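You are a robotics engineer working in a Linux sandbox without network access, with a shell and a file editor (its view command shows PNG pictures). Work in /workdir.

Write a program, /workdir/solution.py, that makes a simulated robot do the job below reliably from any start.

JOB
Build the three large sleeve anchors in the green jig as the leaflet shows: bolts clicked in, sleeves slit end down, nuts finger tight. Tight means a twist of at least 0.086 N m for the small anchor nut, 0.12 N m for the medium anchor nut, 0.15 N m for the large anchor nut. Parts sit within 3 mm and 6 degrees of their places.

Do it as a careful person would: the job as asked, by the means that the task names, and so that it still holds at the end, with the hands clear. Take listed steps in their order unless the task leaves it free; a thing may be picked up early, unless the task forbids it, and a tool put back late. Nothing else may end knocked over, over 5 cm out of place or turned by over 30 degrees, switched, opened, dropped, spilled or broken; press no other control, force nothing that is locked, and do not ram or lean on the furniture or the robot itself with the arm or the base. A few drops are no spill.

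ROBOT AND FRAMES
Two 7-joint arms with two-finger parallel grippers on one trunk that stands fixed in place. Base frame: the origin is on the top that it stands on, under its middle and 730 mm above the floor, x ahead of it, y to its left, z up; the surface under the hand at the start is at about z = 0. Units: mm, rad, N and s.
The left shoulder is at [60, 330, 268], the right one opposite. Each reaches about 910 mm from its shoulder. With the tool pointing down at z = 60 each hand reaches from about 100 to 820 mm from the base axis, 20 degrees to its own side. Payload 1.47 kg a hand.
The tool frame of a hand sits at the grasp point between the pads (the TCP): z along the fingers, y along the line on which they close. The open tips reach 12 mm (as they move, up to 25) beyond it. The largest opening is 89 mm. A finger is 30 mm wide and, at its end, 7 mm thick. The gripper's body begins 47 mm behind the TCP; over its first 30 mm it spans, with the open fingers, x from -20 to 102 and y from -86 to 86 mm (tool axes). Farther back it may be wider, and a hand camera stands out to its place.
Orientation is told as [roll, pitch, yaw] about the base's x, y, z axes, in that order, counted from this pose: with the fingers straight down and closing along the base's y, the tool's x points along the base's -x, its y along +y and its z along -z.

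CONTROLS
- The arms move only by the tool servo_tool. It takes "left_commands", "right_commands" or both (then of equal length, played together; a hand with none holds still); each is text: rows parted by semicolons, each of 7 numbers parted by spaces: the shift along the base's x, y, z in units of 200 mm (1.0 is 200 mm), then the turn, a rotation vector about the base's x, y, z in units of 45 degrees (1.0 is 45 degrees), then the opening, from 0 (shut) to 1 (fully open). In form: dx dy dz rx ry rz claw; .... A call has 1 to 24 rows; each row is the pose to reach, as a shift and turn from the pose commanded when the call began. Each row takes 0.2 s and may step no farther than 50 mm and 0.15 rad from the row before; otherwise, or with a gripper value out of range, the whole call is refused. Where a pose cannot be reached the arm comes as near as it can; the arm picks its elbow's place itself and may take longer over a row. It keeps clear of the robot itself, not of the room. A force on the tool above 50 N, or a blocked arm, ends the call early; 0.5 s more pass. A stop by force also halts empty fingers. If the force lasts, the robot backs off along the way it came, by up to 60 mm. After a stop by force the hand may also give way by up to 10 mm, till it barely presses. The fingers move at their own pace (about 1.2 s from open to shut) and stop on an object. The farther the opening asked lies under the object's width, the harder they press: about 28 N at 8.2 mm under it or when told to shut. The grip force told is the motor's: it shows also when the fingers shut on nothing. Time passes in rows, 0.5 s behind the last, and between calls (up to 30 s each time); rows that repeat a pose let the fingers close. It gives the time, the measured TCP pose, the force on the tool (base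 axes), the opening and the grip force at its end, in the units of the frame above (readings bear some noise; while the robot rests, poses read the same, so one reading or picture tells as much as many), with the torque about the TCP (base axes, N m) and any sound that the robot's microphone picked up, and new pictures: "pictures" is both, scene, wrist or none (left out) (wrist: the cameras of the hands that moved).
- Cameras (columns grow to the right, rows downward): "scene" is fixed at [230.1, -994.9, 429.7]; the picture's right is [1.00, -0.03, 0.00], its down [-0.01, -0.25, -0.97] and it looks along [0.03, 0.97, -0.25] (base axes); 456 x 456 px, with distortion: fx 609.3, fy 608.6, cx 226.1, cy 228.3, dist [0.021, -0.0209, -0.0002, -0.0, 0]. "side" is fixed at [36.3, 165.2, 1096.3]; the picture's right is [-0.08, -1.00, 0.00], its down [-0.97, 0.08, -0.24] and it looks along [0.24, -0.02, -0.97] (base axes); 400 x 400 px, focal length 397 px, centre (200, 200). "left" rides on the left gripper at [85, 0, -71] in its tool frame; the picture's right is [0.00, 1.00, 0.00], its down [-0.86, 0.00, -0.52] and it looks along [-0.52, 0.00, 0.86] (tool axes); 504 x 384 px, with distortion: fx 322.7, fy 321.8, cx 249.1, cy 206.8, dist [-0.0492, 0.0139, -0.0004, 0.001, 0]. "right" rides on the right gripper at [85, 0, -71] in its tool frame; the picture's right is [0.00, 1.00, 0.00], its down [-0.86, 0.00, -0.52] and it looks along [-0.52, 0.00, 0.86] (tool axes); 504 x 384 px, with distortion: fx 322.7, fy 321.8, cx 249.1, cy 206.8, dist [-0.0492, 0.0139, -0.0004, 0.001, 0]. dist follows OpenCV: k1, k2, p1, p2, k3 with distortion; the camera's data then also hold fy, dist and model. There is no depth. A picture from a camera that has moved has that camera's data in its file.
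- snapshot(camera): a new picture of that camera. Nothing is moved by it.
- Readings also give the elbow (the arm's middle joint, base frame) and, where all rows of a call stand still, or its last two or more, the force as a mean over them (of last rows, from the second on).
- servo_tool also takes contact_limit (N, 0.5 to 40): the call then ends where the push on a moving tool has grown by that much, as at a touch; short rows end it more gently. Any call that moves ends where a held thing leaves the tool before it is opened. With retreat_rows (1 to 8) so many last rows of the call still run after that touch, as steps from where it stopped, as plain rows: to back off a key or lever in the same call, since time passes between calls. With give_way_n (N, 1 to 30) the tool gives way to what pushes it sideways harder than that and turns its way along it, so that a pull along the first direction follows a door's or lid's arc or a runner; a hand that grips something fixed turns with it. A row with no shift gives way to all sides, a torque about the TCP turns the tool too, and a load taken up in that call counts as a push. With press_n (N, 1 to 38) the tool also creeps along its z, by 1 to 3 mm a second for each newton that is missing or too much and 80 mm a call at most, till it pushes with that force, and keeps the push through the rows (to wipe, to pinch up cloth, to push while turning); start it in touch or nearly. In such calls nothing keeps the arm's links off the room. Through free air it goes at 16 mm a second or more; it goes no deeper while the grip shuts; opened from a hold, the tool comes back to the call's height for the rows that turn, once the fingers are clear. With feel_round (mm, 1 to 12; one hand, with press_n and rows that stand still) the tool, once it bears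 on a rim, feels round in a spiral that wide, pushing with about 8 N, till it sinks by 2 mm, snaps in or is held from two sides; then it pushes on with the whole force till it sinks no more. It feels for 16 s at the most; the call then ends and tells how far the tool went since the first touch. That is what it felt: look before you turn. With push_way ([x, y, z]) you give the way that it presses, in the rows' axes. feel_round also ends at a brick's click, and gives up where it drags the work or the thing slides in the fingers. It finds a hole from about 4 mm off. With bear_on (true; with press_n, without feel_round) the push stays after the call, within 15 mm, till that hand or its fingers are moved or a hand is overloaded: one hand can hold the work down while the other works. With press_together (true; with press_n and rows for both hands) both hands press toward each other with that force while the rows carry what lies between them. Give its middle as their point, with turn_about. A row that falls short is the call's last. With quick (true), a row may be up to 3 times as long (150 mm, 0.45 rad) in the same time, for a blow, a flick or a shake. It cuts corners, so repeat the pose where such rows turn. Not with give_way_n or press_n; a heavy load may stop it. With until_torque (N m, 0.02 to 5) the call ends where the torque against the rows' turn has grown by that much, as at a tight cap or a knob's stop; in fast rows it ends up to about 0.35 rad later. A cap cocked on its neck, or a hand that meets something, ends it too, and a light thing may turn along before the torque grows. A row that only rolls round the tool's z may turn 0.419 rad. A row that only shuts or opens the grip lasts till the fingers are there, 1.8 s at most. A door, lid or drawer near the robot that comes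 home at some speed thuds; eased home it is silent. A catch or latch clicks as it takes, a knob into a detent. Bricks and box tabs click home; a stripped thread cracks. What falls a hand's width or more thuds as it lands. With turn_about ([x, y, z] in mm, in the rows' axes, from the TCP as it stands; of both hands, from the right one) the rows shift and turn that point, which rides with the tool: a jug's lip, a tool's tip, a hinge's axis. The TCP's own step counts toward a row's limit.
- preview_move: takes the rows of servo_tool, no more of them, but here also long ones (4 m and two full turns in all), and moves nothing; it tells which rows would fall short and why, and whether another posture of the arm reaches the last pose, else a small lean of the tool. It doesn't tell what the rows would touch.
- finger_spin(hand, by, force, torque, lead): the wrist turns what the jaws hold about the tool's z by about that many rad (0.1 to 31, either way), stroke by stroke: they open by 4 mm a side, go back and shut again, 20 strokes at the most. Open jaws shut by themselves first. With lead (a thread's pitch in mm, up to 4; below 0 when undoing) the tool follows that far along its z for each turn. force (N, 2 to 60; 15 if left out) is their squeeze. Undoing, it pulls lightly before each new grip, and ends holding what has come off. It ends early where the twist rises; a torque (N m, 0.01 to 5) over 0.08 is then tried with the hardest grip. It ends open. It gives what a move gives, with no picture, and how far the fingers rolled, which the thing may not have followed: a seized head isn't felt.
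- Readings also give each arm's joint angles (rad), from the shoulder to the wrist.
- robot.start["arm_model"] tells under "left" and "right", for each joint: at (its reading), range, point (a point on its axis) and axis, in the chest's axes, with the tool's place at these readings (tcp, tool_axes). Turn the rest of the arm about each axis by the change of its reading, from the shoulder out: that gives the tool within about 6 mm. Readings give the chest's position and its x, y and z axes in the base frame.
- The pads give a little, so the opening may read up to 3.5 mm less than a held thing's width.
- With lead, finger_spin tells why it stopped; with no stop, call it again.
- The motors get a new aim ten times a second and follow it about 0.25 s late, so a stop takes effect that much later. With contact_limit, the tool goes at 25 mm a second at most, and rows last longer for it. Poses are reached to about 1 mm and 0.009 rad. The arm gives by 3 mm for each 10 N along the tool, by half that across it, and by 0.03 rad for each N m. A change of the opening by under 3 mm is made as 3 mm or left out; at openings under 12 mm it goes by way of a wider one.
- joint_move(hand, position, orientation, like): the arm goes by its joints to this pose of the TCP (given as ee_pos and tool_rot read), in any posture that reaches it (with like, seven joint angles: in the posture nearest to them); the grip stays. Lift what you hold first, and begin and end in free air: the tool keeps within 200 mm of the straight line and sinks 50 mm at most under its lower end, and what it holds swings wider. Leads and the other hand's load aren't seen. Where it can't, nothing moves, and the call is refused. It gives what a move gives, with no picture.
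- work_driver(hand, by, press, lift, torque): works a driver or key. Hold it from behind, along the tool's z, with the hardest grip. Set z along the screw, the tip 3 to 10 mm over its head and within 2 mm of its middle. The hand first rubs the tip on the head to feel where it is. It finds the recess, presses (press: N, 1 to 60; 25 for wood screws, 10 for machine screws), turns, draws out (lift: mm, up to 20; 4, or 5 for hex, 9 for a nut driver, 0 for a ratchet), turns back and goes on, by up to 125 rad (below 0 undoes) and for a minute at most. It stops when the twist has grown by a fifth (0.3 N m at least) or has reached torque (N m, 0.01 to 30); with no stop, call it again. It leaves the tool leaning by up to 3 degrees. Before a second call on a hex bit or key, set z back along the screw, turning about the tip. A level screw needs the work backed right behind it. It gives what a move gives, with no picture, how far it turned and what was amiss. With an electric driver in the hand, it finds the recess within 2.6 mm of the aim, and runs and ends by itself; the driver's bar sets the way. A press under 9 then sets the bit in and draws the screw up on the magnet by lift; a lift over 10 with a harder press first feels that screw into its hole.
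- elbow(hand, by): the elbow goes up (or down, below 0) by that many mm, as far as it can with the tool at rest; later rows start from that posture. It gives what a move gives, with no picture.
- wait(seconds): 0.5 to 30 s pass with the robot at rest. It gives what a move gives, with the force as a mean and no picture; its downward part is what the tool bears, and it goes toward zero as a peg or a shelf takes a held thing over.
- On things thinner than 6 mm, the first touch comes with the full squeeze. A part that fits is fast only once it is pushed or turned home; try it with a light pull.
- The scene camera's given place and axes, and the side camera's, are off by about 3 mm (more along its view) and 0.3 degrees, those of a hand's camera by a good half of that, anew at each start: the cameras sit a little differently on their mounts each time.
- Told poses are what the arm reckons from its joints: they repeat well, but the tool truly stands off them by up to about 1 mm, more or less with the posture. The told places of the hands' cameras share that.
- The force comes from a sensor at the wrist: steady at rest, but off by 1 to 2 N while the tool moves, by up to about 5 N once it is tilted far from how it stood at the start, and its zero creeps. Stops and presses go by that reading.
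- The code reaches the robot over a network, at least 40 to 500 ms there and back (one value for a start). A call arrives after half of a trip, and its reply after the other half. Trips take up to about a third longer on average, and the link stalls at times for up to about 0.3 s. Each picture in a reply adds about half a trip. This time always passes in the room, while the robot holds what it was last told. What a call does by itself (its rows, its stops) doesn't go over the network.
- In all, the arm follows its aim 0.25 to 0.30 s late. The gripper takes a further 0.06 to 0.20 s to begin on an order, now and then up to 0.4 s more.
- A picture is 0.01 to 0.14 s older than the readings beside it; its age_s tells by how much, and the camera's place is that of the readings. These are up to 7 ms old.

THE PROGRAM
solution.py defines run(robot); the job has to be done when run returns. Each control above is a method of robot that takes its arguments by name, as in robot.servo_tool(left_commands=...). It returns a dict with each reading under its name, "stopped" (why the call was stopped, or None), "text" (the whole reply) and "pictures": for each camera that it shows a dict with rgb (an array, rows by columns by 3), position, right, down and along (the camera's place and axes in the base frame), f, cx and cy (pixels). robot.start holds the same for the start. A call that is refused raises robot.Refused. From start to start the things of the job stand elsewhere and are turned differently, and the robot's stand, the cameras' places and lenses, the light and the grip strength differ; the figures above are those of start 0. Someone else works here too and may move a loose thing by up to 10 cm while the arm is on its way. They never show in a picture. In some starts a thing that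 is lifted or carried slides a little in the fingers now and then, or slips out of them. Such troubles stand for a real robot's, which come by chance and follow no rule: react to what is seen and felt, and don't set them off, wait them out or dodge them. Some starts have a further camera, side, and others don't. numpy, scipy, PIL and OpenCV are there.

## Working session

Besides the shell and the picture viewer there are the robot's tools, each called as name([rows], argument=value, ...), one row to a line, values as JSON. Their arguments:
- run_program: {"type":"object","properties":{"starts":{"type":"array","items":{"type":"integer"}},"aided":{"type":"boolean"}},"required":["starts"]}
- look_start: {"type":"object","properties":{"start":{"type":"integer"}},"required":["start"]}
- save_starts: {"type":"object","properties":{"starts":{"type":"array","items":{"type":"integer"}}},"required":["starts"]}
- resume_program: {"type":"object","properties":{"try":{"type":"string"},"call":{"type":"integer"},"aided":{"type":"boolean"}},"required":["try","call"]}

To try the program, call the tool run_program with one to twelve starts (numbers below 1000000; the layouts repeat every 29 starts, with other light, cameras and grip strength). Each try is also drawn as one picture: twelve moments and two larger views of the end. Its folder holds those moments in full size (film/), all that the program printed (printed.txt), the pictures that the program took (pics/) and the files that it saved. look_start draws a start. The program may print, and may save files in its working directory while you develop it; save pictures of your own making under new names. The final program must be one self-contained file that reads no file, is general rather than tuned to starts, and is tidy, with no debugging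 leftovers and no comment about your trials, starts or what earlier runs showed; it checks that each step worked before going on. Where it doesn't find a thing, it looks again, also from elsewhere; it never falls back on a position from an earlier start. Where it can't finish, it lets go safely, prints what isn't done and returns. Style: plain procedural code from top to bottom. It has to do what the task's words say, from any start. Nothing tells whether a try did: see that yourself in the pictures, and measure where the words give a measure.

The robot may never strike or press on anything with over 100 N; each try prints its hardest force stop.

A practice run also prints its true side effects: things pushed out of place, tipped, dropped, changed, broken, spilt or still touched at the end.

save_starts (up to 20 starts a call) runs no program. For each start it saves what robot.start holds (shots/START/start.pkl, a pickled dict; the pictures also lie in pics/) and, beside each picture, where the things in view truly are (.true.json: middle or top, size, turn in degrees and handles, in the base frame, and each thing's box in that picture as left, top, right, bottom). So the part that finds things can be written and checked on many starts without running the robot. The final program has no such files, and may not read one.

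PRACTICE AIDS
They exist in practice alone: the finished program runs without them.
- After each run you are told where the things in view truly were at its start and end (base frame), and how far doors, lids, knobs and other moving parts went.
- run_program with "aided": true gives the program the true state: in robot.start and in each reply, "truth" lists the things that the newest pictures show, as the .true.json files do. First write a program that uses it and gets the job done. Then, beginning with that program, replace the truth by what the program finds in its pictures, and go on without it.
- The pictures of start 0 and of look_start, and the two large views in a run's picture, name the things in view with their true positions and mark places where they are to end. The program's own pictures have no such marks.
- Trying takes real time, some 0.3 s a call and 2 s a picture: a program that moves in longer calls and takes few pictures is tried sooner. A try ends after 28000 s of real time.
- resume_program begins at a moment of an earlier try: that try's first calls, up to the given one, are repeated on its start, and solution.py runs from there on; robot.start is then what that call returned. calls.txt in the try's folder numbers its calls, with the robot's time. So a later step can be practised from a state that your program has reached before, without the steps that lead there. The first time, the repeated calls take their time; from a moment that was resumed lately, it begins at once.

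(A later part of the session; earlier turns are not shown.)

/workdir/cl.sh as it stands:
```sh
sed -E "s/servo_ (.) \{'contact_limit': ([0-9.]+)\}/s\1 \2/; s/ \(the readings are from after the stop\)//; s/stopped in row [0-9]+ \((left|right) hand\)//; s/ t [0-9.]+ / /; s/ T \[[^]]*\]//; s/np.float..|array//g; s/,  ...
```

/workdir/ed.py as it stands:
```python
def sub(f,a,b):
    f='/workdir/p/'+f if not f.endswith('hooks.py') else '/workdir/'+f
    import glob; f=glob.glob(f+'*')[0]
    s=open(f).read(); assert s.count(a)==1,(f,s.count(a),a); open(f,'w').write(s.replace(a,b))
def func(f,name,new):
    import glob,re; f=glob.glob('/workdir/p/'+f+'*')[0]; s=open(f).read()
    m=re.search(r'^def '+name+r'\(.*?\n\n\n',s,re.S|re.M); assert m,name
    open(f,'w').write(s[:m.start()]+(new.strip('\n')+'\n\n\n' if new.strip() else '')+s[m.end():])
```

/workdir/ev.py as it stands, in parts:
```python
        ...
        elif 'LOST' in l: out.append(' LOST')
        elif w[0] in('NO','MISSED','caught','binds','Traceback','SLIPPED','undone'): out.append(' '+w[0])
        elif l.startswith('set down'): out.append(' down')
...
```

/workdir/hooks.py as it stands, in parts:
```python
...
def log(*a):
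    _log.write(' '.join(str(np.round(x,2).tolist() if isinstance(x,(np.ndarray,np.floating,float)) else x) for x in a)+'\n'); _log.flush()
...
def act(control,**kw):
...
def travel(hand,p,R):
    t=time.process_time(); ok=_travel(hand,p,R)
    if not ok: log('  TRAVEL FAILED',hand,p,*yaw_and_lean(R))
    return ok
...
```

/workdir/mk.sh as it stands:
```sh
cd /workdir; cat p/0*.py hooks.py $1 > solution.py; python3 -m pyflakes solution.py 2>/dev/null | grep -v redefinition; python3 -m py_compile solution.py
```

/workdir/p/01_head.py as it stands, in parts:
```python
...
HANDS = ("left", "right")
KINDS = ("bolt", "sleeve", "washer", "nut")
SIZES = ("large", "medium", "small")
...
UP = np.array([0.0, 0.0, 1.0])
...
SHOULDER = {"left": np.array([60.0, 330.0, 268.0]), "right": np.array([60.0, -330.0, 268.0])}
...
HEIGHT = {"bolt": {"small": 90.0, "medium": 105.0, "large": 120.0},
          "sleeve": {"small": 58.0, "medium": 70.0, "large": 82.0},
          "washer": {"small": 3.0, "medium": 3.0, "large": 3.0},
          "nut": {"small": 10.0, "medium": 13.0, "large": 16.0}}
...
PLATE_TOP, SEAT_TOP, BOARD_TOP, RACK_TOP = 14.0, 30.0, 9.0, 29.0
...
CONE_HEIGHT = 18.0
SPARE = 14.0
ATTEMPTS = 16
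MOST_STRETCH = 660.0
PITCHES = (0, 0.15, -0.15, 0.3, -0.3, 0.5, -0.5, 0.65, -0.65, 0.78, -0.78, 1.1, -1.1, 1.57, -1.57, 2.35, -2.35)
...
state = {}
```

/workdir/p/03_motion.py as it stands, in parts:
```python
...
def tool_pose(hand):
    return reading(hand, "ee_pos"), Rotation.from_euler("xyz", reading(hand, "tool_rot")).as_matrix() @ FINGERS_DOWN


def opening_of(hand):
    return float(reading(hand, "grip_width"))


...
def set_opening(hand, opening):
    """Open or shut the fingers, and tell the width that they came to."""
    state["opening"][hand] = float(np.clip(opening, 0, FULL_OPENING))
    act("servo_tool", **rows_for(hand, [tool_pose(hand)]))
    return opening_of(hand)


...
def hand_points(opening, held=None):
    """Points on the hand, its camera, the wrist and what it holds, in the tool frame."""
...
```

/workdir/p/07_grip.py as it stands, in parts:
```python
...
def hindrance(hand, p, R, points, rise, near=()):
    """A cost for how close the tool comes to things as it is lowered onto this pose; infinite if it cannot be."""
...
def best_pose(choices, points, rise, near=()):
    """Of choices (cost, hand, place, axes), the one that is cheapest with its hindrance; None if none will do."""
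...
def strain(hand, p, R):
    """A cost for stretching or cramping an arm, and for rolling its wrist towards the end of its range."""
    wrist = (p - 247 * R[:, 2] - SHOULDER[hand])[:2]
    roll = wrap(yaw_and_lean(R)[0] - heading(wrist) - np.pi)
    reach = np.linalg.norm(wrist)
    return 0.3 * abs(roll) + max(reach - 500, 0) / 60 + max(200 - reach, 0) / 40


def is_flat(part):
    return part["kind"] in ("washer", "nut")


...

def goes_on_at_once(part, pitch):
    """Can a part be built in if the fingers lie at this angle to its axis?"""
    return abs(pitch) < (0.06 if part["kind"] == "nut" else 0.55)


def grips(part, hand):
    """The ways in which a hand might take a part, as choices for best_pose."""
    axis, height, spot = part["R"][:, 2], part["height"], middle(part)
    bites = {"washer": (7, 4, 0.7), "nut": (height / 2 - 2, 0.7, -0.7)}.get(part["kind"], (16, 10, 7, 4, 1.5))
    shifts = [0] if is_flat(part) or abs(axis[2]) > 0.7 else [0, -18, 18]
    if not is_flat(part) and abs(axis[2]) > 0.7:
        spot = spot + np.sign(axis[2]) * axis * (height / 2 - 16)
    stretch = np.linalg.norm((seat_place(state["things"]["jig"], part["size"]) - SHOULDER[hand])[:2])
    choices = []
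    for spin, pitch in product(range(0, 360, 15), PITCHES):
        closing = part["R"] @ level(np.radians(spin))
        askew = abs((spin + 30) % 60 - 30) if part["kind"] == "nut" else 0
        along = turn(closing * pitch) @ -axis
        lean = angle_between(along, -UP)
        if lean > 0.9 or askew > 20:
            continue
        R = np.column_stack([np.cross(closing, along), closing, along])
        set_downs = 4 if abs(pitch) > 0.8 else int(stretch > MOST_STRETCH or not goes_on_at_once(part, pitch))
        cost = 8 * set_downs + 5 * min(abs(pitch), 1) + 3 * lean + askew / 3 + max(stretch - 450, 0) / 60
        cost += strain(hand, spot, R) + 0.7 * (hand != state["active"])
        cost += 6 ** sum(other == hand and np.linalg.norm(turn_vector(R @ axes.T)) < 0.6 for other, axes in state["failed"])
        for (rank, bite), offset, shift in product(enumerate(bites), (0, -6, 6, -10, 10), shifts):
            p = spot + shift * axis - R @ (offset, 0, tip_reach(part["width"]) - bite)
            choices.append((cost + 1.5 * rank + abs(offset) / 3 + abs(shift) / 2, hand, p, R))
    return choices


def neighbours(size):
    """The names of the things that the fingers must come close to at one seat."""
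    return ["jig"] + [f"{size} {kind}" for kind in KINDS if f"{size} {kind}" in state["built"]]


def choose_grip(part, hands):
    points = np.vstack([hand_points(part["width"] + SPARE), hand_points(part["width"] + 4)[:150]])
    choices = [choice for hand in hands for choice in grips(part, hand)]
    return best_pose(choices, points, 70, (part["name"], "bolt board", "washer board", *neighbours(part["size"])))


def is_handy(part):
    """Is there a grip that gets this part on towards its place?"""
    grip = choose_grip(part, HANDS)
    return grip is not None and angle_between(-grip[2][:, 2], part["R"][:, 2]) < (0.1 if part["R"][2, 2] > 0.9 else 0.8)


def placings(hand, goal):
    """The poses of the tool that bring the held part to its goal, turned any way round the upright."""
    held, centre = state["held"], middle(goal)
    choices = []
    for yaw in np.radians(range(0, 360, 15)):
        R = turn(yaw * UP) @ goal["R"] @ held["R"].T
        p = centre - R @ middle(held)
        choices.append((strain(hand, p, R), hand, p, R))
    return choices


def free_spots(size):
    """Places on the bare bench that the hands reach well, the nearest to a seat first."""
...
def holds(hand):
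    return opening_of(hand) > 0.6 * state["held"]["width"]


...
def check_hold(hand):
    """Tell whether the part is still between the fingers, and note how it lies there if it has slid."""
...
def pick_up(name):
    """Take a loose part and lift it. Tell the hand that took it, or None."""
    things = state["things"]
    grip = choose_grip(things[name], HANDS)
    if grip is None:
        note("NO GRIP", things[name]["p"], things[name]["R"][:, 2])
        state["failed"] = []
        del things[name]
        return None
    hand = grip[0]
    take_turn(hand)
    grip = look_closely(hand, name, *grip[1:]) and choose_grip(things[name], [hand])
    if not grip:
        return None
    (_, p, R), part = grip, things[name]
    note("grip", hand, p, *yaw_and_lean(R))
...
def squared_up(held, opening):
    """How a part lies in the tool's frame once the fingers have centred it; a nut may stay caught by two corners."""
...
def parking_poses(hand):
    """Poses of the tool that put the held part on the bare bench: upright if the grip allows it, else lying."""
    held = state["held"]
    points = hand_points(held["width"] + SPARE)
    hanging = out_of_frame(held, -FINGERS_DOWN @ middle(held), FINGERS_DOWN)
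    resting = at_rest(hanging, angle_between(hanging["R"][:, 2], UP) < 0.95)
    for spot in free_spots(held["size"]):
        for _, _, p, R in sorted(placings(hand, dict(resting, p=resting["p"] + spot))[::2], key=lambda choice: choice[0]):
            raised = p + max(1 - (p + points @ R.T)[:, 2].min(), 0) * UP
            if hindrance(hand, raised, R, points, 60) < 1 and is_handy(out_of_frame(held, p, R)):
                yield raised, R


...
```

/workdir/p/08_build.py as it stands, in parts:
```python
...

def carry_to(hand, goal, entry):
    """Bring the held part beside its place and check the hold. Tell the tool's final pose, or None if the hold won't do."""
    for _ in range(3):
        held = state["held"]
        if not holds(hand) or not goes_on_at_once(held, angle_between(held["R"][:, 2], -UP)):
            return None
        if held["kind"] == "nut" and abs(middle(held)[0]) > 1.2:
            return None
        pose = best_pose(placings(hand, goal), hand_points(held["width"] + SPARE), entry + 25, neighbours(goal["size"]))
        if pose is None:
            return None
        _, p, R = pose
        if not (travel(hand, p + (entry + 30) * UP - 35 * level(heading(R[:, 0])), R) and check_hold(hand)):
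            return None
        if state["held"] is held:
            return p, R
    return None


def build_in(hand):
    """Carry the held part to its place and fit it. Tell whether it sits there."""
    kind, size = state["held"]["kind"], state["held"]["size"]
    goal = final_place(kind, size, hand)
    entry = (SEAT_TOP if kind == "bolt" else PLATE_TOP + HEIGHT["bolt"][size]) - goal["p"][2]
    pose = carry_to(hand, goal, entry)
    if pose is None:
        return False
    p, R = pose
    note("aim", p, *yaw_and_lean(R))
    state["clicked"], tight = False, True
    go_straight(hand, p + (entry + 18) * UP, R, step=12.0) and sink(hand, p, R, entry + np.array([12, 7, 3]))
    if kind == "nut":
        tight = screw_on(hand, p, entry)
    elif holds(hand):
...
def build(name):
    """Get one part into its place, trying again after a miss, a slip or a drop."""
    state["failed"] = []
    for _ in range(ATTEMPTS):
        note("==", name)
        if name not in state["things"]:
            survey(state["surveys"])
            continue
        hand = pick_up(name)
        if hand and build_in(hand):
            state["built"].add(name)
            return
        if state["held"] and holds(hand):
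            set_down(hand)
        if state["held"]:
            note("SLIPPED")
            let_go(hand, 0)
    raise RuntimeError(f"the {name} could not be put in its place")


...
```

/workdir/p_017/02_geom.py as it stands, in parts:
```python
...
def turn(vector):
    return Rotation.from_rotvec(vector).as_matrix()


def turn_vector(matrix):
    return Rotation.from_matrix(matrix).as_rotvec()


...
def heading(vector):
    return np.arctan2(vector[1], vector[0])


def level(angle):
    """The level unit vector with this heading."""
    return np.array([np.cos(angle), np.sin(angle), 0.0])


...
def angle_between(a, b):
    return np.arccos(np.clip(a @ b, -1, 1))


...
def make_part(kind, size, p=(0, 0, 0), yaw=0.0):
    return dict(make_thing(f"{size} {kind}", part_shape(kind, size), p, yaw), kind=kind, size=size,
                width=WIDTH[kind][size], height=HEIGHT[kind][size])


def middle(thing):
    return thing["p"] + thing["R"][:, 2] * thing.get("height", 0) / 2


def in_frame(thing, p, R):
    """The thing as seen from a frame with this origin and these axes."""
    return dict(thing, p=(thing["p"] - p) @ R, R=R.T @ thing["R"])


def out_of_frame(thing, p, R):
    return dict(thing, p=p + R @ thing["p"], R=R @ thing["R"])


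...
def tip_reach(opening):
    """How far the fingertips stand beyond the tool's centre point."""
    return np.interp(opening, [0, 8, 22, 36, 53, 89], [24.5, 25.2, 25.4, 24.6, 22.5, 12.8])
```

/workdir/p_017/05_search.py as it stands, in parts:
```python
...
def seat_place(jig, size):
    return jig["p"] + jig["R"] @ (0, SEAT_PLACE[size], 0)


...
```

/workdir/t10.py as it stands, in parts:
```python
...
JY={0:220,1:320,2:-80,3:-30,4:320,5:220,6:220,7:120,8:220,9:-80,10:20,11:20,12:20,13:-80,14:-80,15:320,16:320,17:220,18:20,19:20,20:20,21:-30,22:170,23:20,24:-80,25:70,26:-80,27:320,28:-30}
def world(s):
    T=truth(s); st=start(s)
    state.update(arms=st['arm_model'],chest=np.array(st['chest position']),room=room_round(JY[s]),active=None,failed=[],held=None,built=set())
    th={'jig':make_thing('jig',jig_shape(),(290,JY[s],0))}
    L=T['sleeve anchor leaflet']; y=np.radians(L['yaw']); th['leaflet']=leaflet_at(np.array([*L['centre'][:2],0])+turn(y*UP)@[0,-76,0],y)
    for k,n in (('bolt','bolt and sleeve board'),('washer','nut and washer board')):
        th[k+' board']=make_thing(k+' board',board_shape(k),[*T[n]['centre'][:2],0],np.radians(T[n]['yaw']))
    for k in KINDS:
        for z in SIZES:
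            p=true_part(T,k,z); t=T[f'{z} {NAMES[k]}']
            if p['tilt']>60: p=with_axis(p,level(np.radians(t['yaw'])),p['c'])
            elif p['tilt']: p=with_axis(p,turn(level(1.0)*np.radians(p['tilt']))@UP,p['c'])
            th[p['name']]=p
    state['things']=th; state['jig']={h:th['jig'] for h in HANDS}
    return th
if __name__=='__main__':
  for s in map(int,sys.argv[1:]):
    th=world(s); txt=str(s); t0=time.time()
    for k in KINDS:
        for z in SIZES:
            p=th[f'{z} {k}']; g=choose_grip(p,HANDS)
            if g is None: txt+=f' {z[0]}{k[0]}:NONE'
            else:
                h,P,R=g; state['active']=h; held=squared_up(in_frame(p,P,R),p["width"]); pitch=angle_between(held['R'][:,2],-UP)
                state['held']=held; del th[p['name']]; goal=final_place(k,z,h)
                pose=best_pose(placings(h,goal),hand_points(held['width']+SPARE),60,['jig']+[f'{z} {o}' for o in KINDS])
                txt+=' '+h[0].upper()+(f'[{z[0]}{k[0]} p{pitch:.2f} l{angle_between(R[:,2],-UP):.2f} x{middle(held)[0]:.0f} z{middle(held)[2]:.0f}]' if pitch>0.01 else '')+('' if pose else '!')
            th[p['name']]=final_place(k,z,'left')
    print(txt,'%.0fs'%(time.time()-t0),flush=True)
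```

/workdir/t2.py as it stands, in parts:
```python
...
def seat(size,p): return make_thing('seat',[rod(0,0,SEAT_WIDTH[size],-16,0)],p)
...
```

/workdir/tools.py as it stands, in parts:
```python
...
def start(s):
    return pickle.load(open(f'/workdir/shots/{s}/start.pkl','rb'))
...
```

```bash
cd /workdir && grep -B3 -A1 "left the tool" runs/022_start39/log.txt | sh cl.sh | cut -c1-150; cat > e1.py <<'E'
from ed import *
func('07','goes_on_at_once','''
def pitch_of(held):
    """The angle between the fingers and the axis of a part that they hold."""
    return angle_between(held["R"][:, 2], -UP)


def final_place(kind, size, hand):
    """A part as it is to sit in the jig, as this arm reckons it."""
    foot = PLATE_TOP + sum([CONE_HEIGHT, HEIGHT["sleeve"][size], HEIGHT["washer"][size]][:KINDS.index(kind)])
    return make_part(kind, size, seat_place(state["jig"][hand], size) + foot * UP)


def entry_of(goal):
    """How far above its place a part first meets the seat or the bolt."""
    return (SEAT_TOP if goal["kind"] == "bolt" else PLATE_TOP + HEIGHT["bolt"][goal["size"]]) - goal["p"][2]


def neighbours(size):
    """The names of the things that the fingers must come close to at one seat."""
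    return ["jig"] + [f"{size} {kind}" for kind in KINDS if f"{size} {kind}" in state["built"]]


def placings(hand, held, goal):
    """The poses of the tool that bring a held part to its goal, turned any way round the upright."""
    choices = []
    for yaw in np.radians(range(0, 360, 15)):
        R = turn(yaw * UP) @ goal["R"] @ held["R"].T
        p = middle(goal) - R @ middle(held)
        choices.append((strain(hand, p, R), hand, p, R))
    return choices


def fitting_pose(hand, held):
    """The pose of the tool that builds in a part held in this way; None if it has to be taken anew first."""
    if pitch_of(held) > 0.55 or held["kind"] == "nut" and (pitch_of(held) > 0.06 or abs(middle(held)[0]) > 1.2):
        return None
    goal = final_place(held["kind"], held["size"], hand)
    return best_pose(placings(hand, held, goal), hand_points(held["width"] + SPARE), entry_of(goal) + 30, neighbours(held["size"]))
''')
import re
s=open('p/07_grip.py').read()
for n in ('neighbours','placings'):
    ms=list(re.finditer(r'^def '+n+r'\(.*?\n\n\n',s,re.S|re.M)); m=ms[1]; s=s[:m.start()]+s[m.end():]
open('p/07_grip.py','w').write(s)
func('08','final_place','')
func('07','grips','''
def grips(part, hand):
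    """The ways in which a hand might take a part, as choices for best_pose."""
    axis, height = part["R"][:, 2], part["height"]
    bites = {"washer": (7, 4, 0.7), "nut": (height / 2 - 2, 0.7, -0.7)}.get(part["kind"], (16, 10, 7, 4, 1.5))
    if is_flat(part):
        places = [0]
    else:
        places = [np.sign(axis[2]) * (height / 2 - 16)] if abs(axis[2]) > 0.7 else [0, -18, 18]
    stretch = np.linalg.norm((seat_place(state["things"]["jig"], part["size"]) - SHOULDER[hand])[:2])
    choices, fits = [], {}
    for spin, pitch in product(range(0, 360, 15), PITCHES):
        closing = part["R"] @ level(np.radians(spin))
        askew = abs((spin + 30) % 60 - 30) if part["kind"] == "nut" else 0
        along = turn(closing * pitch) @ -axis
        lean = angle_between(along, -UP)
        if lean > 0.9 or askew > 20:
            continue
        R = np.column_stack([np.cross(closing, along), closing, along])
        poses = [(1.5 * rank + abs(offset) / 3 + abs(place - places[0]) / 2,
                  middle(part) + place * axis - R @ (offset, 0, tip_reach(part["width"]) - bite))
                 for (rank, bite), offset, place in product(enumerate(bites), (0, -6, 6, -10, 10), places)]
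        if pitch not in fits:
            fits[pitch] = stretch < MOST_STRETCH and fitting_pose(hand, in_frame(part, poses[0][1], R)) is not None
        set_downs = 4 if abs(pitch) > 0.8 else int(not fits[pitch])
        cost = 8 * set_downs + 5 * min(abs(pitch), 1) + 3 * lean + askew / 3 + max(stretch - 450, 0) / 60
        cost += strain(hand, middle(part), R) + 0.7 * (hand != state["active"])
        cost += 6 ** sum(other == hand and np.linalg.norm(turn_vector(R @ axes.T)) < 0.6 for other, axes in state["failed"])
        cost += 2 * sum(other == hand and abs(angle - abs(pitch)) < 0.1 for other, angle in state["tried"][1:])
        choices += [(cost + extra, hand, p, R) for extra, p in poses]
    return choices
''')
func('07','is_handy','''
def is_handy(part):
    """Is there a grip that gets this part on towards its place?"""
    grip = choose_grip(part, HANDS)
    if grip is None:
        return False
    held = in_frame(part, *grip[1:])
    return fitting_pose(grip[0], held) is not None if part["R"][2, 2] > 0.9 else pitch_of(held) < 0.8
''')
sub('07','placings(hand, dict(resting,','placings(hand, held, dict(resting,')
func('08','carry_to','''
def carry_to_seat(hand, entry):
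    """Bring the held part beside its place and check the hold. Tell the tool's final pose, or None if the hold won't do."""
    for _ in range(3):
        held = state["held"]
        pose = holds(hand) and fitting_pose(hand, held)
        if not pose:
            return None
        _, p, R = pose
        above = p + (entry + 30) * UP
        if not ((travel(hand, above - 35 * level(heading(R[:, 0])), R) or travel(hand, above, R)) and check_hold(hand)):
            return None
        if state["held"] is held:
            return p, R
    return None
''')
sub('08','''    entry = (SEAT_TOP if kind == "bolt" else PLATE_TOP + HEIGHT["bolt"][size]) - goal["p"][2]
    pose = carry_to(hand, goal, entry)
''','''    entry = entry_of(goal)
    pose = carry_to_seat(hand, entry)
''')
sub('08','''    state["failed"] = []
    for _ in range(ATTEMPTS)''','''    state["failed"], state["tried"] = [], []
    for _ in range(ATTEMPTS)''')
sub('08','''        if state["held"] and holds(hand):
''','''        if state["held"] and holds(hand):
            state["tried"].append((hand, pitch_of(state["held"])))
''')
sub('06','failed=[],','failed=[], tried=[],')
E
python3 e1.py && sh mk.sh && cat > t10b.py <<'E'
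import re
s=open('t10.py').read()
s=s[:s.index("if __name__")]
s=s.replace("failed=[],","failed=[],tried=[],").replace("(290,JY[s],0)","(240 if s in(22,25) else 290,JY[s],0)")
s+='''
if __name__=='__main__':
  for s in map(int,sys.argv[1:]):
    th=world(s); txt=str(s); t0=time.time()
    for k in KINDS:
        for z in SIZES:
            p=th[f'{z} {k}']; g=choose_grip(p,HANDS)
            if g is None: txt+=f' {z[0]}{k[0]}:NONE'
            else:
                h,P,R=g; state['active']=h; held=squared_up(in_frame(p,P,R),p['width']); pitch=pitch_of(held)
                del th[p['name']]
                pose=fitting_pose(h,held)
                txt+=' '+h[0].upper()+(f'[{z[0]}{k[0]} p{pitch:.2f}]' if pitch>0.01 else '')+('' if pose else '!')
                if not pose:
                    state['held']=held; t1=time.time(); q=next(parking_poses(h),None); txt+='NOPARK' if q is None else '(%.0fs)'%(time.time()-t1) if time.time()-t1>3 else ''
            th[p['name']]=final_place(k,z,'left'); state['built'].add(p['name'])
    print(txt,'%.0fs'%(time.time()-t0),flush=True)
'''
open('t10.py','w').write(s)
E
python3 t10b.py; (python3 t10.py $(seq 0 14) > a.txt &  python3 t10.py $(seq 15 28) > b.txt; wait); cat a.txt b.txt
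```

```text
 #60 sl 4.0 [277.0,318.6,128.7] [0.002,0.004,-3.14] F [-0.1,0.1,0.0] w 34.0 0.1
 #61 sl 4.0 [277.0,318.3,122.0] [0.002,0.002,-3.14] F [-0.2,0.3,0.0] w 34.0 0.1
 #62 servo_ l [277.1,318.3,122.1] [0.002,0.004,-3.14] F [-0.1,0.4,0.4] w 19.6 27.3
 #63 servo_ l [277.3,318.7,176.2] [0.002,0.005,-3.139] F [0.2,0.2,0.3] w 0.0 17.8 : the held thing left the tool
SLIPPED
0 L L L L L L[ss p0.15] L L L L! L L 3s
1 L L L L L[ms p0.30] L L L L L L[mn p0.50]! L 3s
2 R L L R L[ms p0.30] L[ss p0.65]! R[lw p0.15] R R R R! R 20s
3 L L L L L[ms p0.30] L R R R R R! R! 4s
4 L L L L L[ms p0.30] L[ss p0.50] L L L R L L 4s
5 L L L L L[ms p0.30] L L L L L L[mn p0.30]! L 7s
6 L L L L L[ms p0.78]! L[ss p0.30] L L L L L L 3s
7 L L L L L L[ss p0.30] R L L R[ln p0.30]! L L[sn p0.30]! 8s
8 L L L L[ls p0.30] L[ms p1.57]! L L L L R L! L! 4s
9 L L L L L L[ss p0.30] R R R R! R R 5s
10 L L L L L L R R R R R[mn p0.15]! L 4s
11 L L L L[ls p0.50] L L R[lw p0.15] L R R R L 4s
12 L L L L L[ms p0.30] L R R R R[ln p0.15]! R R 6s
13 R R R L[ls p0.78]! L L R R R R[ln p0.50]! R! R 4s
15 L L L L L[ms p1.57]! L L L L L L! L[sn p0.30]! 8s
16 L L L L L[ms p0.30] L L L L L L L[sn p0.30]! 6s
17 L L L L L[ms p0.78]! L L L L L! L L! 5s
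18 L L L[sb p0.15] L L L[ss p1.57]! R R R R[ln p0.15]! R R 4s
19 L L L L L R[ss p0.78]! R R R R R R 3s
20 L L L L L[ms p0.15] L R R R R[ln p0.30]! R[mn p0.15]! R 10s
21 L L L L L L[ss p0.30] L L R[sw p0.15] R R[mn p0.30]! R 5s
22 L L L L[ls p0.15] L L[ss p0.15] L L L R[ln p0.30]! L L 6s
23 L L L L[ls p0.15] L[ms p0.30] L R R R R[ln p0.30]! L R[sn p0.50]! 7s
24 R R R R[ls p0.15] R L R R R R R R 8s
25 L L L L[ls p0.50] L L R R R R[ln p0.30]! R L 5s
26 L L L L L L[ss p0.50] R R R R R[mn p0.50]! R 6s
27 L L L L L L L L L L! R L 5s
28 L L L L[ls p0.50] L L R R R R[ln p0.15]! R R 6sTraceback (most recent call last):
  File "/workdir/t10.py", line 22, in <module>
    th=world(s); txt=str(s); t0=time.time()
  File "/workdir/t10.py", line 10, in world
    th[k+' board']=make_thing(k+' board',board_shape(k),[*T[n]['centre'][:2],0],np.radians(T[n]['yaw']))
                                                          ~^^^
KeyError: 'nut and washer board'
```

```bash
cd /workdir && cat > e1.py <<'E'
from ed import *
sub('07','''    for spot in free_spots(held["size"]):
''','''    second_best = []
    for spot in free_spots(held["size"]):
''')
sub('07','''            if hindrance(hand, raised, R, points, 60) < 1 and is_handy(out_of_frame(held, p, R)):
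                yield raised, R
''','''            if hindrance(hand, raised, R, points, 60) < 1:
                if is_handy(out_of_frame(held, p, R)):
                    yield raised, R
                second_best.append((raised, R))
    yield from second_best
''')
E
python3 e1.py; cat > drop.py <<'E'
# dev only: let some parts fall on purpose to practise the recovery
_draw_off,_check_hold=draw_off,check_hold
def _plan():
    if 'drops' not in state:
        r=state['rng']=np.random.default_rng(int(abs(state['robot'].start['pictures']['scene']['position'][0])*1000))
        state['drops']={f"{SIZES[r.integers(3)]} {k}":r.integers(2) for k in KINDS}
        log('DROPS',state['drops'])
    return state['drops']
def _drop(hand):
    log('DROP',state['held']['name'],tool_pose(hand)[0]); del state['drops'][state['held']['name']]
    set_opening(hand,opening_of(hand)+8); act('wait',seconds=0.5); set_opening(hand,0)
def draw_off(hand):
    ok=_draw_off(hand)
    if ok and holds(hand) and _plan().get(state['held']['name'])==0:
        p,R=tool_pose(hand); seat=seat_place(state['jig'][hand],state['held']['size'])
        q=p+state['rng'].uniform(0.2,0.7)*(seat-p)*(1,1,0)+state['rng'].uniform(10,60)*UP
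        if travel(hand,q,R): _drop(hand)
    return ok
def check_hold(hand):
    if holds(hand) and _plan().get(state['held']['name'])==1: _drop(hand)
    return _check_hold(hand)
E
sh mk.sh drop.py; sed -i "s/'SLIPPED','undone')/'SLIPPED','undone','DROP')/" ev.py
```

```text
(no output)
```

run_program(starts=[51,55,56,57,59,61])

```text
start 51: the program ran to its end; ended at 1714 s after 730 calls; force stops 0; side effects: none; picture: runs/023_start51/film.png
truly, at the start (base frame, mm): small slit sleeve middle [49.0, 544.0, 29.0], turned 97.0 degrees; small anchor washer middle [297.0, -176.0, 19.0], turned -90.0 degrees; medium slit sleeve middle [328.0, 102.0, 35.0], turned -145.0 degrees; medium anchor washer middle [296.0, -44.0, 19.0], turned -90.0 degrees; large slit sleeve middle [158.0, 178.0, 41.0], turned -5.0 degrees; large anchor washer middle [297.0, -110.0, 19.0], turned -90.0 degrees; small cone bolt middle [326.0, 398.0, 54.0], turned -92.0 degrees; small anchor nut middle [353.0, 177.0, 5.0], turned -25.0 degrees; medium cone bolt middle [329.0, 508.0, 62.0], turned -92.0 degrees; medium anchor nut middle [195.0, -265.0, 6.0], turned -17.0 degrees; large cone bolt middle [328.0, 453.0, 69.0], turned -92.0 degrees; large anchor nut middle [76.0, -199.0, 8.0], turned 29.0 degrees; sleeve anchor leaflet middle [528.0, 244.0, 133.0], turned -77.0 degrees; bolt and sleeve board middle [293.0, 454.0, 15.0], turned -92.0 degrees; nut and washer board middle [262.0, -110.0, 11.0], turned -90.0 degrees
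truly, at the end (base frame, mm): small slit sleeve middle [240.0, 255.0, 61.0], turned -30.0 degrees; small anchor washer middle [240.0, 254.0, 92.0], turned -132.0 degrees; medium slit sleeve middle [240.0, 170.0, 67.0], turned -173.0 degrees; medium anchor washer middle [240.0, 170.0, 104.0], turned -68.0 degrees; large slit sleeve middle [240.0, 85.0, 73.0], turned 20.0 degrees; large anchor washer middle [240.0, 85.0, 116.0], turned -90.0 degrees; small cone bolt middle [240.0, 255.0, 59.0], turned -131.0 degrees; small anchor nut middle [240.0, 255.0, 98.0], turned 34.0 degrees; medium cone bolt middle [240.0, 170.0, 67.0], turned -146.0 degrees; medium anchor nut middle [240.0, 170.0, 111.0], turned 22.0 degrees; large cone bolt middle [240.0, 85.0, 74.0], turned -162.0 degrees; large anchor nut middle [240.0, 85.0, 125.0], turned 64.0 degrees

start 55: the program ran to its end; ended at 1205 s after 613 calls; force stops 0; side effects: none; picture: runs/023_start55/film.png
truly, at the start (base frame, mm): small slit sleeve middle [163.0, 253.0, 29.0], turned 138.0 degrees; small anchor washer middle [310.0, -474.0, 19.0], turned -91.0 degrees; medium slit sleeve middle [302.0, 214.0, 44.0], turned -153.0 degrees; medium anchor washer middle [311.0, -342.0, 19.0], turned -91.0 degrees; large slit sleeve middle [413.0, 196.0, 41.0], turned 10.0 degrees; large anchor washer middle [310.0, -408.0, 19.0], turned -91.0 degrees; small cone bolt middle [345.0, 145.0, 54.0], turned -90.0 degrees; small anchor nut middle [465.0, -339.0, 5.0], turned -150.0 degrees; medium cone bolt middle [345.0, 255.0, 62.0], turned -90.0 degrees; medium anchor nut middle [105.0, -230.0, 6.0], turned 179.0 degrees; large cone bolt middle [345.0, 200.0, 69.0], turned -90.0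 degrees; large anchor nut middle [407.0, -123.0, 8.0], turned 139.0 degrees; sleeve anchor leaflet middle [557.0, 31.0, 133.0], turned -86.0 degrees; nut and washer board middle [275.0, -408.0, 11.0], turned -91.0 degrees; bolt and sleeve board middle [310.0, 200.0, 15.0], turned -90.0 degrees
truly, at the end (base frame, mm): small slit sleeve middle [163.0, 253.0, 29.0], turned 138.0 degrees; small anchor washer middle [310.0, -474.0, 19.0], turned -91.0 degrees; medium slit sleeve middle [302.0, 213.0, 44.0], turned -153.0 degrees; medium anchor washer middle [311.0, -342.0, 19.0], turned -91.0 degrees; large slit sleeve middle [85.0, -34.0, 13.0], turned 133.0 degrees; large anchor washer middle [310.0, -408.0, 19.0], turned -91.0 degrees; small cone bolt middle [290.0, 5.0, 59.0], turned -120.0 degrees; small anchor nut middle [465.0, -339.0, 5.0], turned -150.0 degrees; medium cone bolt middle [290.0, -80.0, 67.0], turned -136.0 degrees; medium anchor nut middle [105.0, -230.0, 6.0], turned 179.0 degrees; large cone bolt middle [290.0, -165.0, 74.0], turned -92.0 degrees; large anchor nut middle [407.0, -123.0, 8.0], turned 139.0 degrees
Stopped: the large sleeve could not be put in its place. Not done: large sleeve, medium sleeve, small sleeve, large washer, medium washer, small washer, large nut, medium nut, small nut

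start 56: the program ran to its end; ended at 1320 s after 710 calls; force stops 0; side effects: none; picture: runs/023_start56/film.png
truly, at the start (base frame, mm): small slit sleeve middle [100.0, 671.0, 29.0], turned -33.0 degrees; small anchor washer middle [240.0, -12.0, 19.0], turned -79.0 degrees; medium slit sleeve middle [358.0, 292.0, 35.0], turned 150.0 degrees; medium anchor washer middle [215.0, 117.0, 19.0], turned -79.0 degrees; large slit sleeve middle [402.0, 495.0, 41.0], turned -30.0 degrees; large anchor washer middle [228.0, 53.0, 19.0], turned -79.0 degrees; small cone bolt middle [378.0, 578.0, 54.0], turned -85.0 degrees; small anchor nut middle [403.0, 282.0, 5.0], turned -175.0 degrees; medium cone bolt middle [368.0, 688.0, 62.0], turned -85.0 degrees; medium anchor nut middle [225.0, 353.0, 6.0], turned 160.0 degrees; large cone bolt middle [373.0, 633.0, 69.0], turned -85.0 degrees; large anchor nut middle [151.0, 157.0, 13.0], turned 33.0 degrees; sleeve anchor leaflet middle [576.0, 396.0, 133.0], turned -80.0 degrees; bolt and sleeve board middle [338.0, 630.0, 15.0], turned -85.0 degrees; nut and washer board middle [193.0, 46.0, 11.0], turned -79.0 degrees
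truly, at the end (base frame, mm): 
Stopped: the large washer could not be put in its place. Not done: large washer, medium washer, small washer, large nut, medium nut, small nut

start 57: the program ran to its end; ended at 1957 s after 937 calls; force stops 1, the hardest at 66 N; side effects: none; picture: runs/023_start57/film.png
truly, at the start (base frame, mm): small slit sleeve middle [243.0, 99.0, 29.0], turned 59.0 degrees; small anchor washer middle [291.0, -405.0, 19.0], turned -89.0 degrees; medium slit sleeve middle [197.0, -15.0, 35.0], turned -54.0 degrees; medium anchor washer middle [289.0, -273.0, 19.0], turned -89.0 degrees; large slit sleeve middle [61.0, 168.0, 41.0], turned 112.0 degrees; large anchor washer middle [290.0, -339.0, 19.0], turned -89.0 degrees; small cone bolt middle [348.0, 245.0, 54.0], turned -80.0 degrees; small anchor nut middle [367.0, 27.0, 5.0], turned 121.0 degrees; medium cone bolt middle [328.0, 353.0, 62.0], turned -80.0 degrees; medium anchor nut middle [442.0, -351.0, 6.0], turned -17.0 degrees; large cone bolt middle [338.0, 299.0, 69.0], turned -80.0 degrees; large anchor nut middle [172.0, -336.0, 13.0], turned -66.0 degrees; sleeve anchor leaflet middle [517.0, -59.0, 133.0], turned -94.0 degrees; nut and washer board middle [255.0, -339.0, 11.0], turned -89.0 degrees; bolt and sleeve board middle [304.0, 293.0, 15.0], turned -80.0 degrees
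truly, at the end (base frame, mm): small slit sleeve middle [290.0, 56.0, 61.0], turned 58.0 degrees; small anchor washer middle [291.0, -405.0, 19.0], turned -89.0 degrees; medium slit sleeve middle [290.0, -30.0, 67.0], turned 101.0 degrees; medium anchor washer middle [289.0, -273.0, 19.0], turned -89.0 degrees; large slit sleeve middle [290.0, -115.0, 73.0], turned -158.0 degrees; large anchor washer middle [198.0, -122.0, 2.0], turned -31.0 degrees; small cone bolt middle [290.0, 55.0, 59.0], turned -109.0 degrees; small anchor nut middle [367.0, 27.0, 5.0], turned 121.0 degrees; medium cone bolt middle [290.0, -30.0, 67.0], turned -139.0 degrees; medium anchor nut middle [442.0, -351.0, 6.0], turned -17.0 degrees; large cone bolt middle [290.0, -115.0, 74.0], turned -146.0 degrees; large anchor nut middle [172.0, -336.0, 13.0], turned -66.0 degrees
Stopped: the large washer could not be put in its place. Not done: large washer, medium washer, small washer, large nut, medium nut, small nut

start 59: the program ran to its end; ended at 1178 s after 584 calls; force stops 0; side effects: none; picture: runs/023_start59/film.png
truly, at the start (base frame, mm): small slit sleeve middle [366.0, 354.0, 29.0], turned -35.0 degrees; small anchor washer middle [203.0, -20.0, 19.0], turned -99.0 degrees; medium slit sleeve middle [188.0, 393.0, 35.0], turned 90.0 degrees; medium anchor washer middle [224.0, 111.0, 19.0], turned -99.0 degrees; large slit sleeve middle [362.0, 447.0, 41.0], turned 149.0 degrees; large anchor washer middle [214.0, 46.0, 19.0], turned -99.0 degrees; small cone bolt middle [214.0, 566.0, 54.0], turned -117.0 degrees; small anchor nut middle [390.0, 297.0, 5.0], turned -120.0 degrees; medium cone bolt middle [265.0, 664.0, 62.0], turned -117.0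 degrees; medium anchor nut middle [198.0, 263.0, 6.0], turned 61.0 degrees; large cone bolt middle [240.0, 615.0, 69.0], turned -117.0 degrees; large anchor nut middle [406.0, 168.0, 8.0], turned -129.0 degrees; sleeve anchor leaflet middle [580.0, 394.0, 133.0], turned -89.0 degrees; nut and washer board middle [179.0, 51.0, 11.0], turned -99.0 degrees; bolt and sleeve board middle [208.0, 631.0, 15.0], turned -117.0 degrees
truly, at the end (base frame, mm): small slit sleeve middle [366.0, 354.0, 29.0], turned -35.0 degrees; small anchor washer middle [203.0, -20.0, 19.0], turned -99.0 degrees; medium slit sleeve middle [132.0, 320.0, 10.0], turned -7.0 degrees; medium anchor washer middle [224.0, 111.0, 19.0], turned -99.0 degrees; large slit sleeve middle [290.0, 235.0, 73.0], turned 120.0 degrees; large anchor washer middle [214.0, 46.0, 19.0], turned -99.0 degrees; small cone bolt middle [290.0, 405.0, 59.0], turned -153.0 degrees; small anchor nut middle [390.0, 297.0, 5.0], turned -120.0 degrees; medium cone bolt middle [290.0, 320.0, 67.0], turned -165.0 degrees; medium anchor nut middle [198.0, 263.0, 6.0], turned 61.0 degrees; large cone bolt middle [290.0, 235.0, 74.0], turned -140.0 degrees; large anchor nut middle [406.0, 168.0, 8.0], turned -129.0 degrees
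Stopped: the medium sleeve could not be put in its place. Not done: medium sleeve, small sleeve, large washer, medium washer, small washer, large nut, medium nut, small nut

start 61: the program ran to its end; ended at 655 s after 328 calls; force stops 0; side effects: none; picture: runs/023_start61/film.png
truly, at the start (base frame, mm): small slit sleeve middle [341.0, 368.0, 29.0], turned 144.0 degrees; small anchor washer middle [355.0, -398.0, 19.0], turned -60.0 degrees; medium slit sleeve middle [190.0, 234.0, 35.0], turned -21.0 degrees; medium anchor washer middle [288.0, -284.0, 19.0], turned -60.0 degrees; large slit sleeve middle [390.0, 433.0, 41.0], turned -74.0 degrees; large anchor washer middle [321.0, -341.0, 19.0], turned -60.0 degrees; small cone bolt middle [350.0, 185.0, 54.0], turned -93.0 degrees; small anchor nut middle [215.0, -31.0, 5.0], turned 14.0 degrees; medium cone bolt middle [356.0, 294.0, 62.0], turned -93.0 degrees; medium anchor nut middle [208.0, -82.0, 6.0], turned 22.0 degrees; large cone bolt middle [353.0, 240.0, 69.0], turned -93.0 degrees; large anchor nut middle [393.0, -127.0, 8.0], turned -167.0 degrees; sleeve anchor leaflet middle [578.0, -81.0, 133.0], turned -87.0 degrees; bolt and sleeve board middle [318.0, 242.0, 15.0], turned -93.0 degrees; nut and washer board middle [291.0, -359.0, 11.0], turned -60.0 degrees
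truly, at the end (base frame, mm): small slit sleeve middle [341.0, 368.0, 29.0], turned 144.0 degrees; small anchor washer middle [355.0, -398.0, 19.0], turned -60.0 degrees; medium slit sleeve middle [175.0, 51.0, 10.0], turned 0.0 degrees; medium anchor washer middle [288.0, -284.0, 19.0], turned -60.0 degrees; large slit sleeve middle [290.0, -115.0, 73.0], turned -149.0 degrees; large anchor washer middle [321.0, -341.0, 19.0], turned -60.0 degrees; small cone bolt middle [290.0, 55.0, 59.0], turned -100.0 degrees; small anchor nut middle [215.0, -31.0, 5.0], turned 14.0 degrees; medium cone bolt middle [290.0, -30.0, 67.0], turned -154.0 degrees; medium anchor nut middle [208.0, -82.0, 6.0], turned 22.0 degrees; large cone bolt middle [290.0, -115.0, 74.0], turned -138.0 degrees; large anchor nut middle [393.0, -127.0, 8.0], turned -167.0 degrees; bolt and sleeve board middle [317.0, 242.0, 15.0], turned -93.0 degrees; sleeve anchor leaflet middle [578.0, -81.0, 133.0], turned -87.0 degrees; nut and washer board middle [291.0, -359.0, 11.0], turned -60.0 degrees
Stopped: there is no place to put the medium sleeve down. Not done: medium sleeve, small sleeve, large washer, medium washer, small washer, large nut, medium nut, small nut
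```

```bash
cd /workdir && ls && wc -l p/0*.py && cat mk.sh && cat hooks.py && cat drop.py && python3 ev.py 023
```

```text
__pycache__
a.txt
b.txt
cl.sh
dev.py
drop.py
e1.py
ed.py
ev.py
ex.py
hooks.py
kin.py
lg.sh
lib0.py
lib1.py
mk.sh
mont.py
p
p_017
pics
reach.py
runs
shots
solution.py
src
start0
t1.py
t10.py
t10b.py
t11.py
t12.py
t13.py
t14.py
t15.py
t16.py
t2.py
t3.py
t4.py
t5.py
t6.py
t7.py
t8.py
t9.py
tools.py
truth_all.txt
v
   55 p/01_head.py
  183 p/02_geom.py
  219 p/03_motion.py
  138 p/04_vision.py
  214 p/05_search.py
   56 p/06_survey.py
  372 p/07_grip.py
  236 p/08_build.py
 1473 total
cd /workdir; cat p/0*.py hooks.py $1 > solution.py; python3 -m pyflakes solution.py 2>/dev/null | grep -v redefinition; python3 -m py_compile solution.py
import pickle, time
_log=open('log.txt','w')
def log(*a):
    _log.write(' '.join(str(np.round(x,2).tolist() if isinstance(x,(np.ndarray,np.floating,float)) else x) for x in a)+'\n'); _log.flush()
_act=act
def act(control,**kw):
    try: r=_act(control,**kw)
    except state['robot'].Refused as e:
        state['calls']=state.get('calls',0)+1; log('  REFUSED',control,kw.get('position'),str(e)[:300]); raise
    h=kw.get('hand') or ('left' if 'left_commands' in kw else 'right' if 'right_commands' in kw else state.get('active') or 'left')
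    state['calls']=state.get('calls',0)+1
    ex=[l[:260].split('; the commanded')[0].replace('the force on the tool changed by as much as was asked','touch') for l in r['text'].split('\n') if not l.startswith(("head pan",'left_','right_','chest','t:','left joints','right joints','stops so far','left joint','right joint'))]
    log('  #%d'%state['calls'],control[:6],h[0],{k:(round(v,2) if isinstance(v,float) else v) for k,v in kw.items() if 'commands' not in k and k not in('hand','position','orientation','like')} or '','t',r['t'],r[h+'_ee_pos'],r[h+'_tool_rot'],'F',r[h+'_contact_force'],'T',r[h+'_wrist_torque'],'w',r[h+'_grip_width'],r[h+'_gripper_force'],*ex)
    return r
def look(hand):
    state['calls']=state.get('calls',0)+1
    r=state['robot'].snapshot(camera=hand); p=r['pictures'][hand]; q=dict(p); q['rgb']=cv2.imencode('.png',p['rgb'])[1]
    state['npic']=state.get('npic',-1)+1
    q.update(tag=state.get('tag'),hand=hand,truth=r.get('truth'),pose=tool_pose(hand),width=float(reading(hand,'grip_width')),joints=state['reply'][hand+'_joint angles'],elbow=state['reply'][hand+'_elbow'],mount=state['mount'][hand])
    with open('pics.pkl','ab') as f: pickle.dump(q,f)
    log('  pic',state['npic'],state.get('tag'))
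    v=make_view(p,hand,tool_pose(hand),float(reading(hand,'grip_width'))); v['truth']=r.get('truth'); return v
_travel=travel
def travel(hand,p,R):
    t=time.process_time(); ok=_travel(hand,p,R)
    if not ok: log('  TRAVEL FAILED',hand,p,*yaw_and_lean(R))
    return ok
def note(*a):
    if a[0]: log(*a)
    if a[0]=='==': state['tag']=a[1]
_survey=survey
def survey(n):
    t=state.get('tag'); state['tag']='survey' if n==0 else 'survey%d'%n; _survey(n); state['tag']=t
_locate_jig=locate_jig
def locate_jig():
    state['tag']='high'; return _locate_jig()
_run=run
def run(robot):
    try: _run(robot)
    except Exception:
        import traceback; log(traceback.format_exc()); raise
    import resource; log('END',sorted(state['built']),resource.getrusage(0).ru_maxrss//1024,'MB')
# dev only: let some parts fall on purpose to practise the recovery
_draw_off,_check_hold=draw_off,check_hold
def _plan():
    if 'drops' not in state:
        r=state['rng']=np.random.default_rng(int(abs(state['robot'].start['pictures']['scene']['position'][0])*1000))
        state['drops']={f"{SIZES[r.integers(3)]} {k}":r.integers(2) for k in KINDS}
        log('DROPS',state['drops'])
    return state['drops']
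def _drop(hand):
    log('DROP',state['held']['name'],tool_pose(hand)[0]); del state['drops'][state['held']['name']]
    set_opening(hand,opening_of(hand)+8); act('wait',seconds=0.5); set_opening(hand,0)
def draw_off(hand):
    ok=_draw_off(hand)
    if ok and holds(hand) and _plan().get(state['held']['name'])==0:
        p,R=tool_pose(hand); seat=seat_place(state['jig'][hand],state['held']['size'])
        q=p+state['rng'].uniform(0.2,0.7)*(seat-p)*(1,1,0)+state['rng'].uniform(10,60)*UP
        if travel(hand,q,R): _drop(hand)
    return ok
def check_hold(hand):
    if holds(hand) and _plan().get(state['held']['name'])==1: _drop(hand)
    return _check_hold(hand)
023_start51 S12 |lb p24 p28* |mb DROP SLIPPED+S12+ p14* |sb caught p21* |ls |ms DROP SLIPPED+S12+ LOST+S12+ caught |ss caught |lw |mw caught |sw DROP SLIPPED+S12+ LOST+S12+ |ln REF REF REF REF TF SLIP TF down SLIPPED+S12+ down DROP SLIPPED+S12+ |mn |sn END11
023_start55 S12 |lb DROP SLIPPED+S12+ LOST+S12+ down+ TF TF REF REF REF REF TF down slid(19.5,-14.0)+ LOST+S11+ SLIP SLIPPED+S12+ down+ p23* |mb p23* |sb p18* |ls DROP SLIPPED+S12+ NO+S12+ NO+S12+ NO+S12+ NO+S12+ NO+S12+ NO+S12+ NO+S12 END2
023_start56 S12 |lb DROP SLIPPED+S12+ p28 p25* |mb p20* |sb p17* |ls |ms SLIP SLIPPED+S12+ DROP SLIPPED+S11+S12+ |ss |lw DROP SLIPPED+S12+ MISSED+ LOST+S12+ MISSED+ MISSED+S12+ MISSED+ LOST+S12+ MISSED+ LOST+S12+ MISSED+S12 END5
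023_start57 S12 |lb DROP SLIPPED+S12+ down+ down slid(0.5,-16.0)+ p24 p26* |mb SLIP SLIPPED+S12+ p14* |sb p12* |ls |ms DROP SLIPPED+S12+ LOST+S12+ down+ REF SLIP TF down SLIPPED+S12+ down+ REF down+ SLIP TF SLIPPED+S12+ LOST+S12+ |ss |lw DROP SLIPPED+S12+ LOST+S12+ MISSED+ SLIP MISSED+ LOST+S12+ !66N MISSED+S11+S12+ MISSED+ MISSED+ MISSED+S12+ NO END5
023_start59 S12 |lb DROP SLIPPED+S11+S12+ NO+S12+ LOST+S12+ p24 p28* |mb caught p21* |sb caught p16* |ls |ms DROP SLIPPED+S12+ NO+S12+ NO+S12+ NO+S12+ NO+S12+ NO+S12+ NO+S12+ NO+S12 END3
023_start61 S12 |lb p19* |mb p15* |sb DROP SLIPPED+S11+S12+ caught p17* |ls |ms DROP SLIPPED+S12+ down+ TF TF TF TF TF TF TF TF TF TF TF TF TF TF TF TF TF TF TF TF TF TF TF TF TF TF TF TF TF TF TF TF TF TF TF TF TF TF TF TF TF TF TF TF TF TF TF TF TF TF TF TF TF TF TF TF TF TF TF TF TF TF TF TF TF TF TF TF TF END3
```

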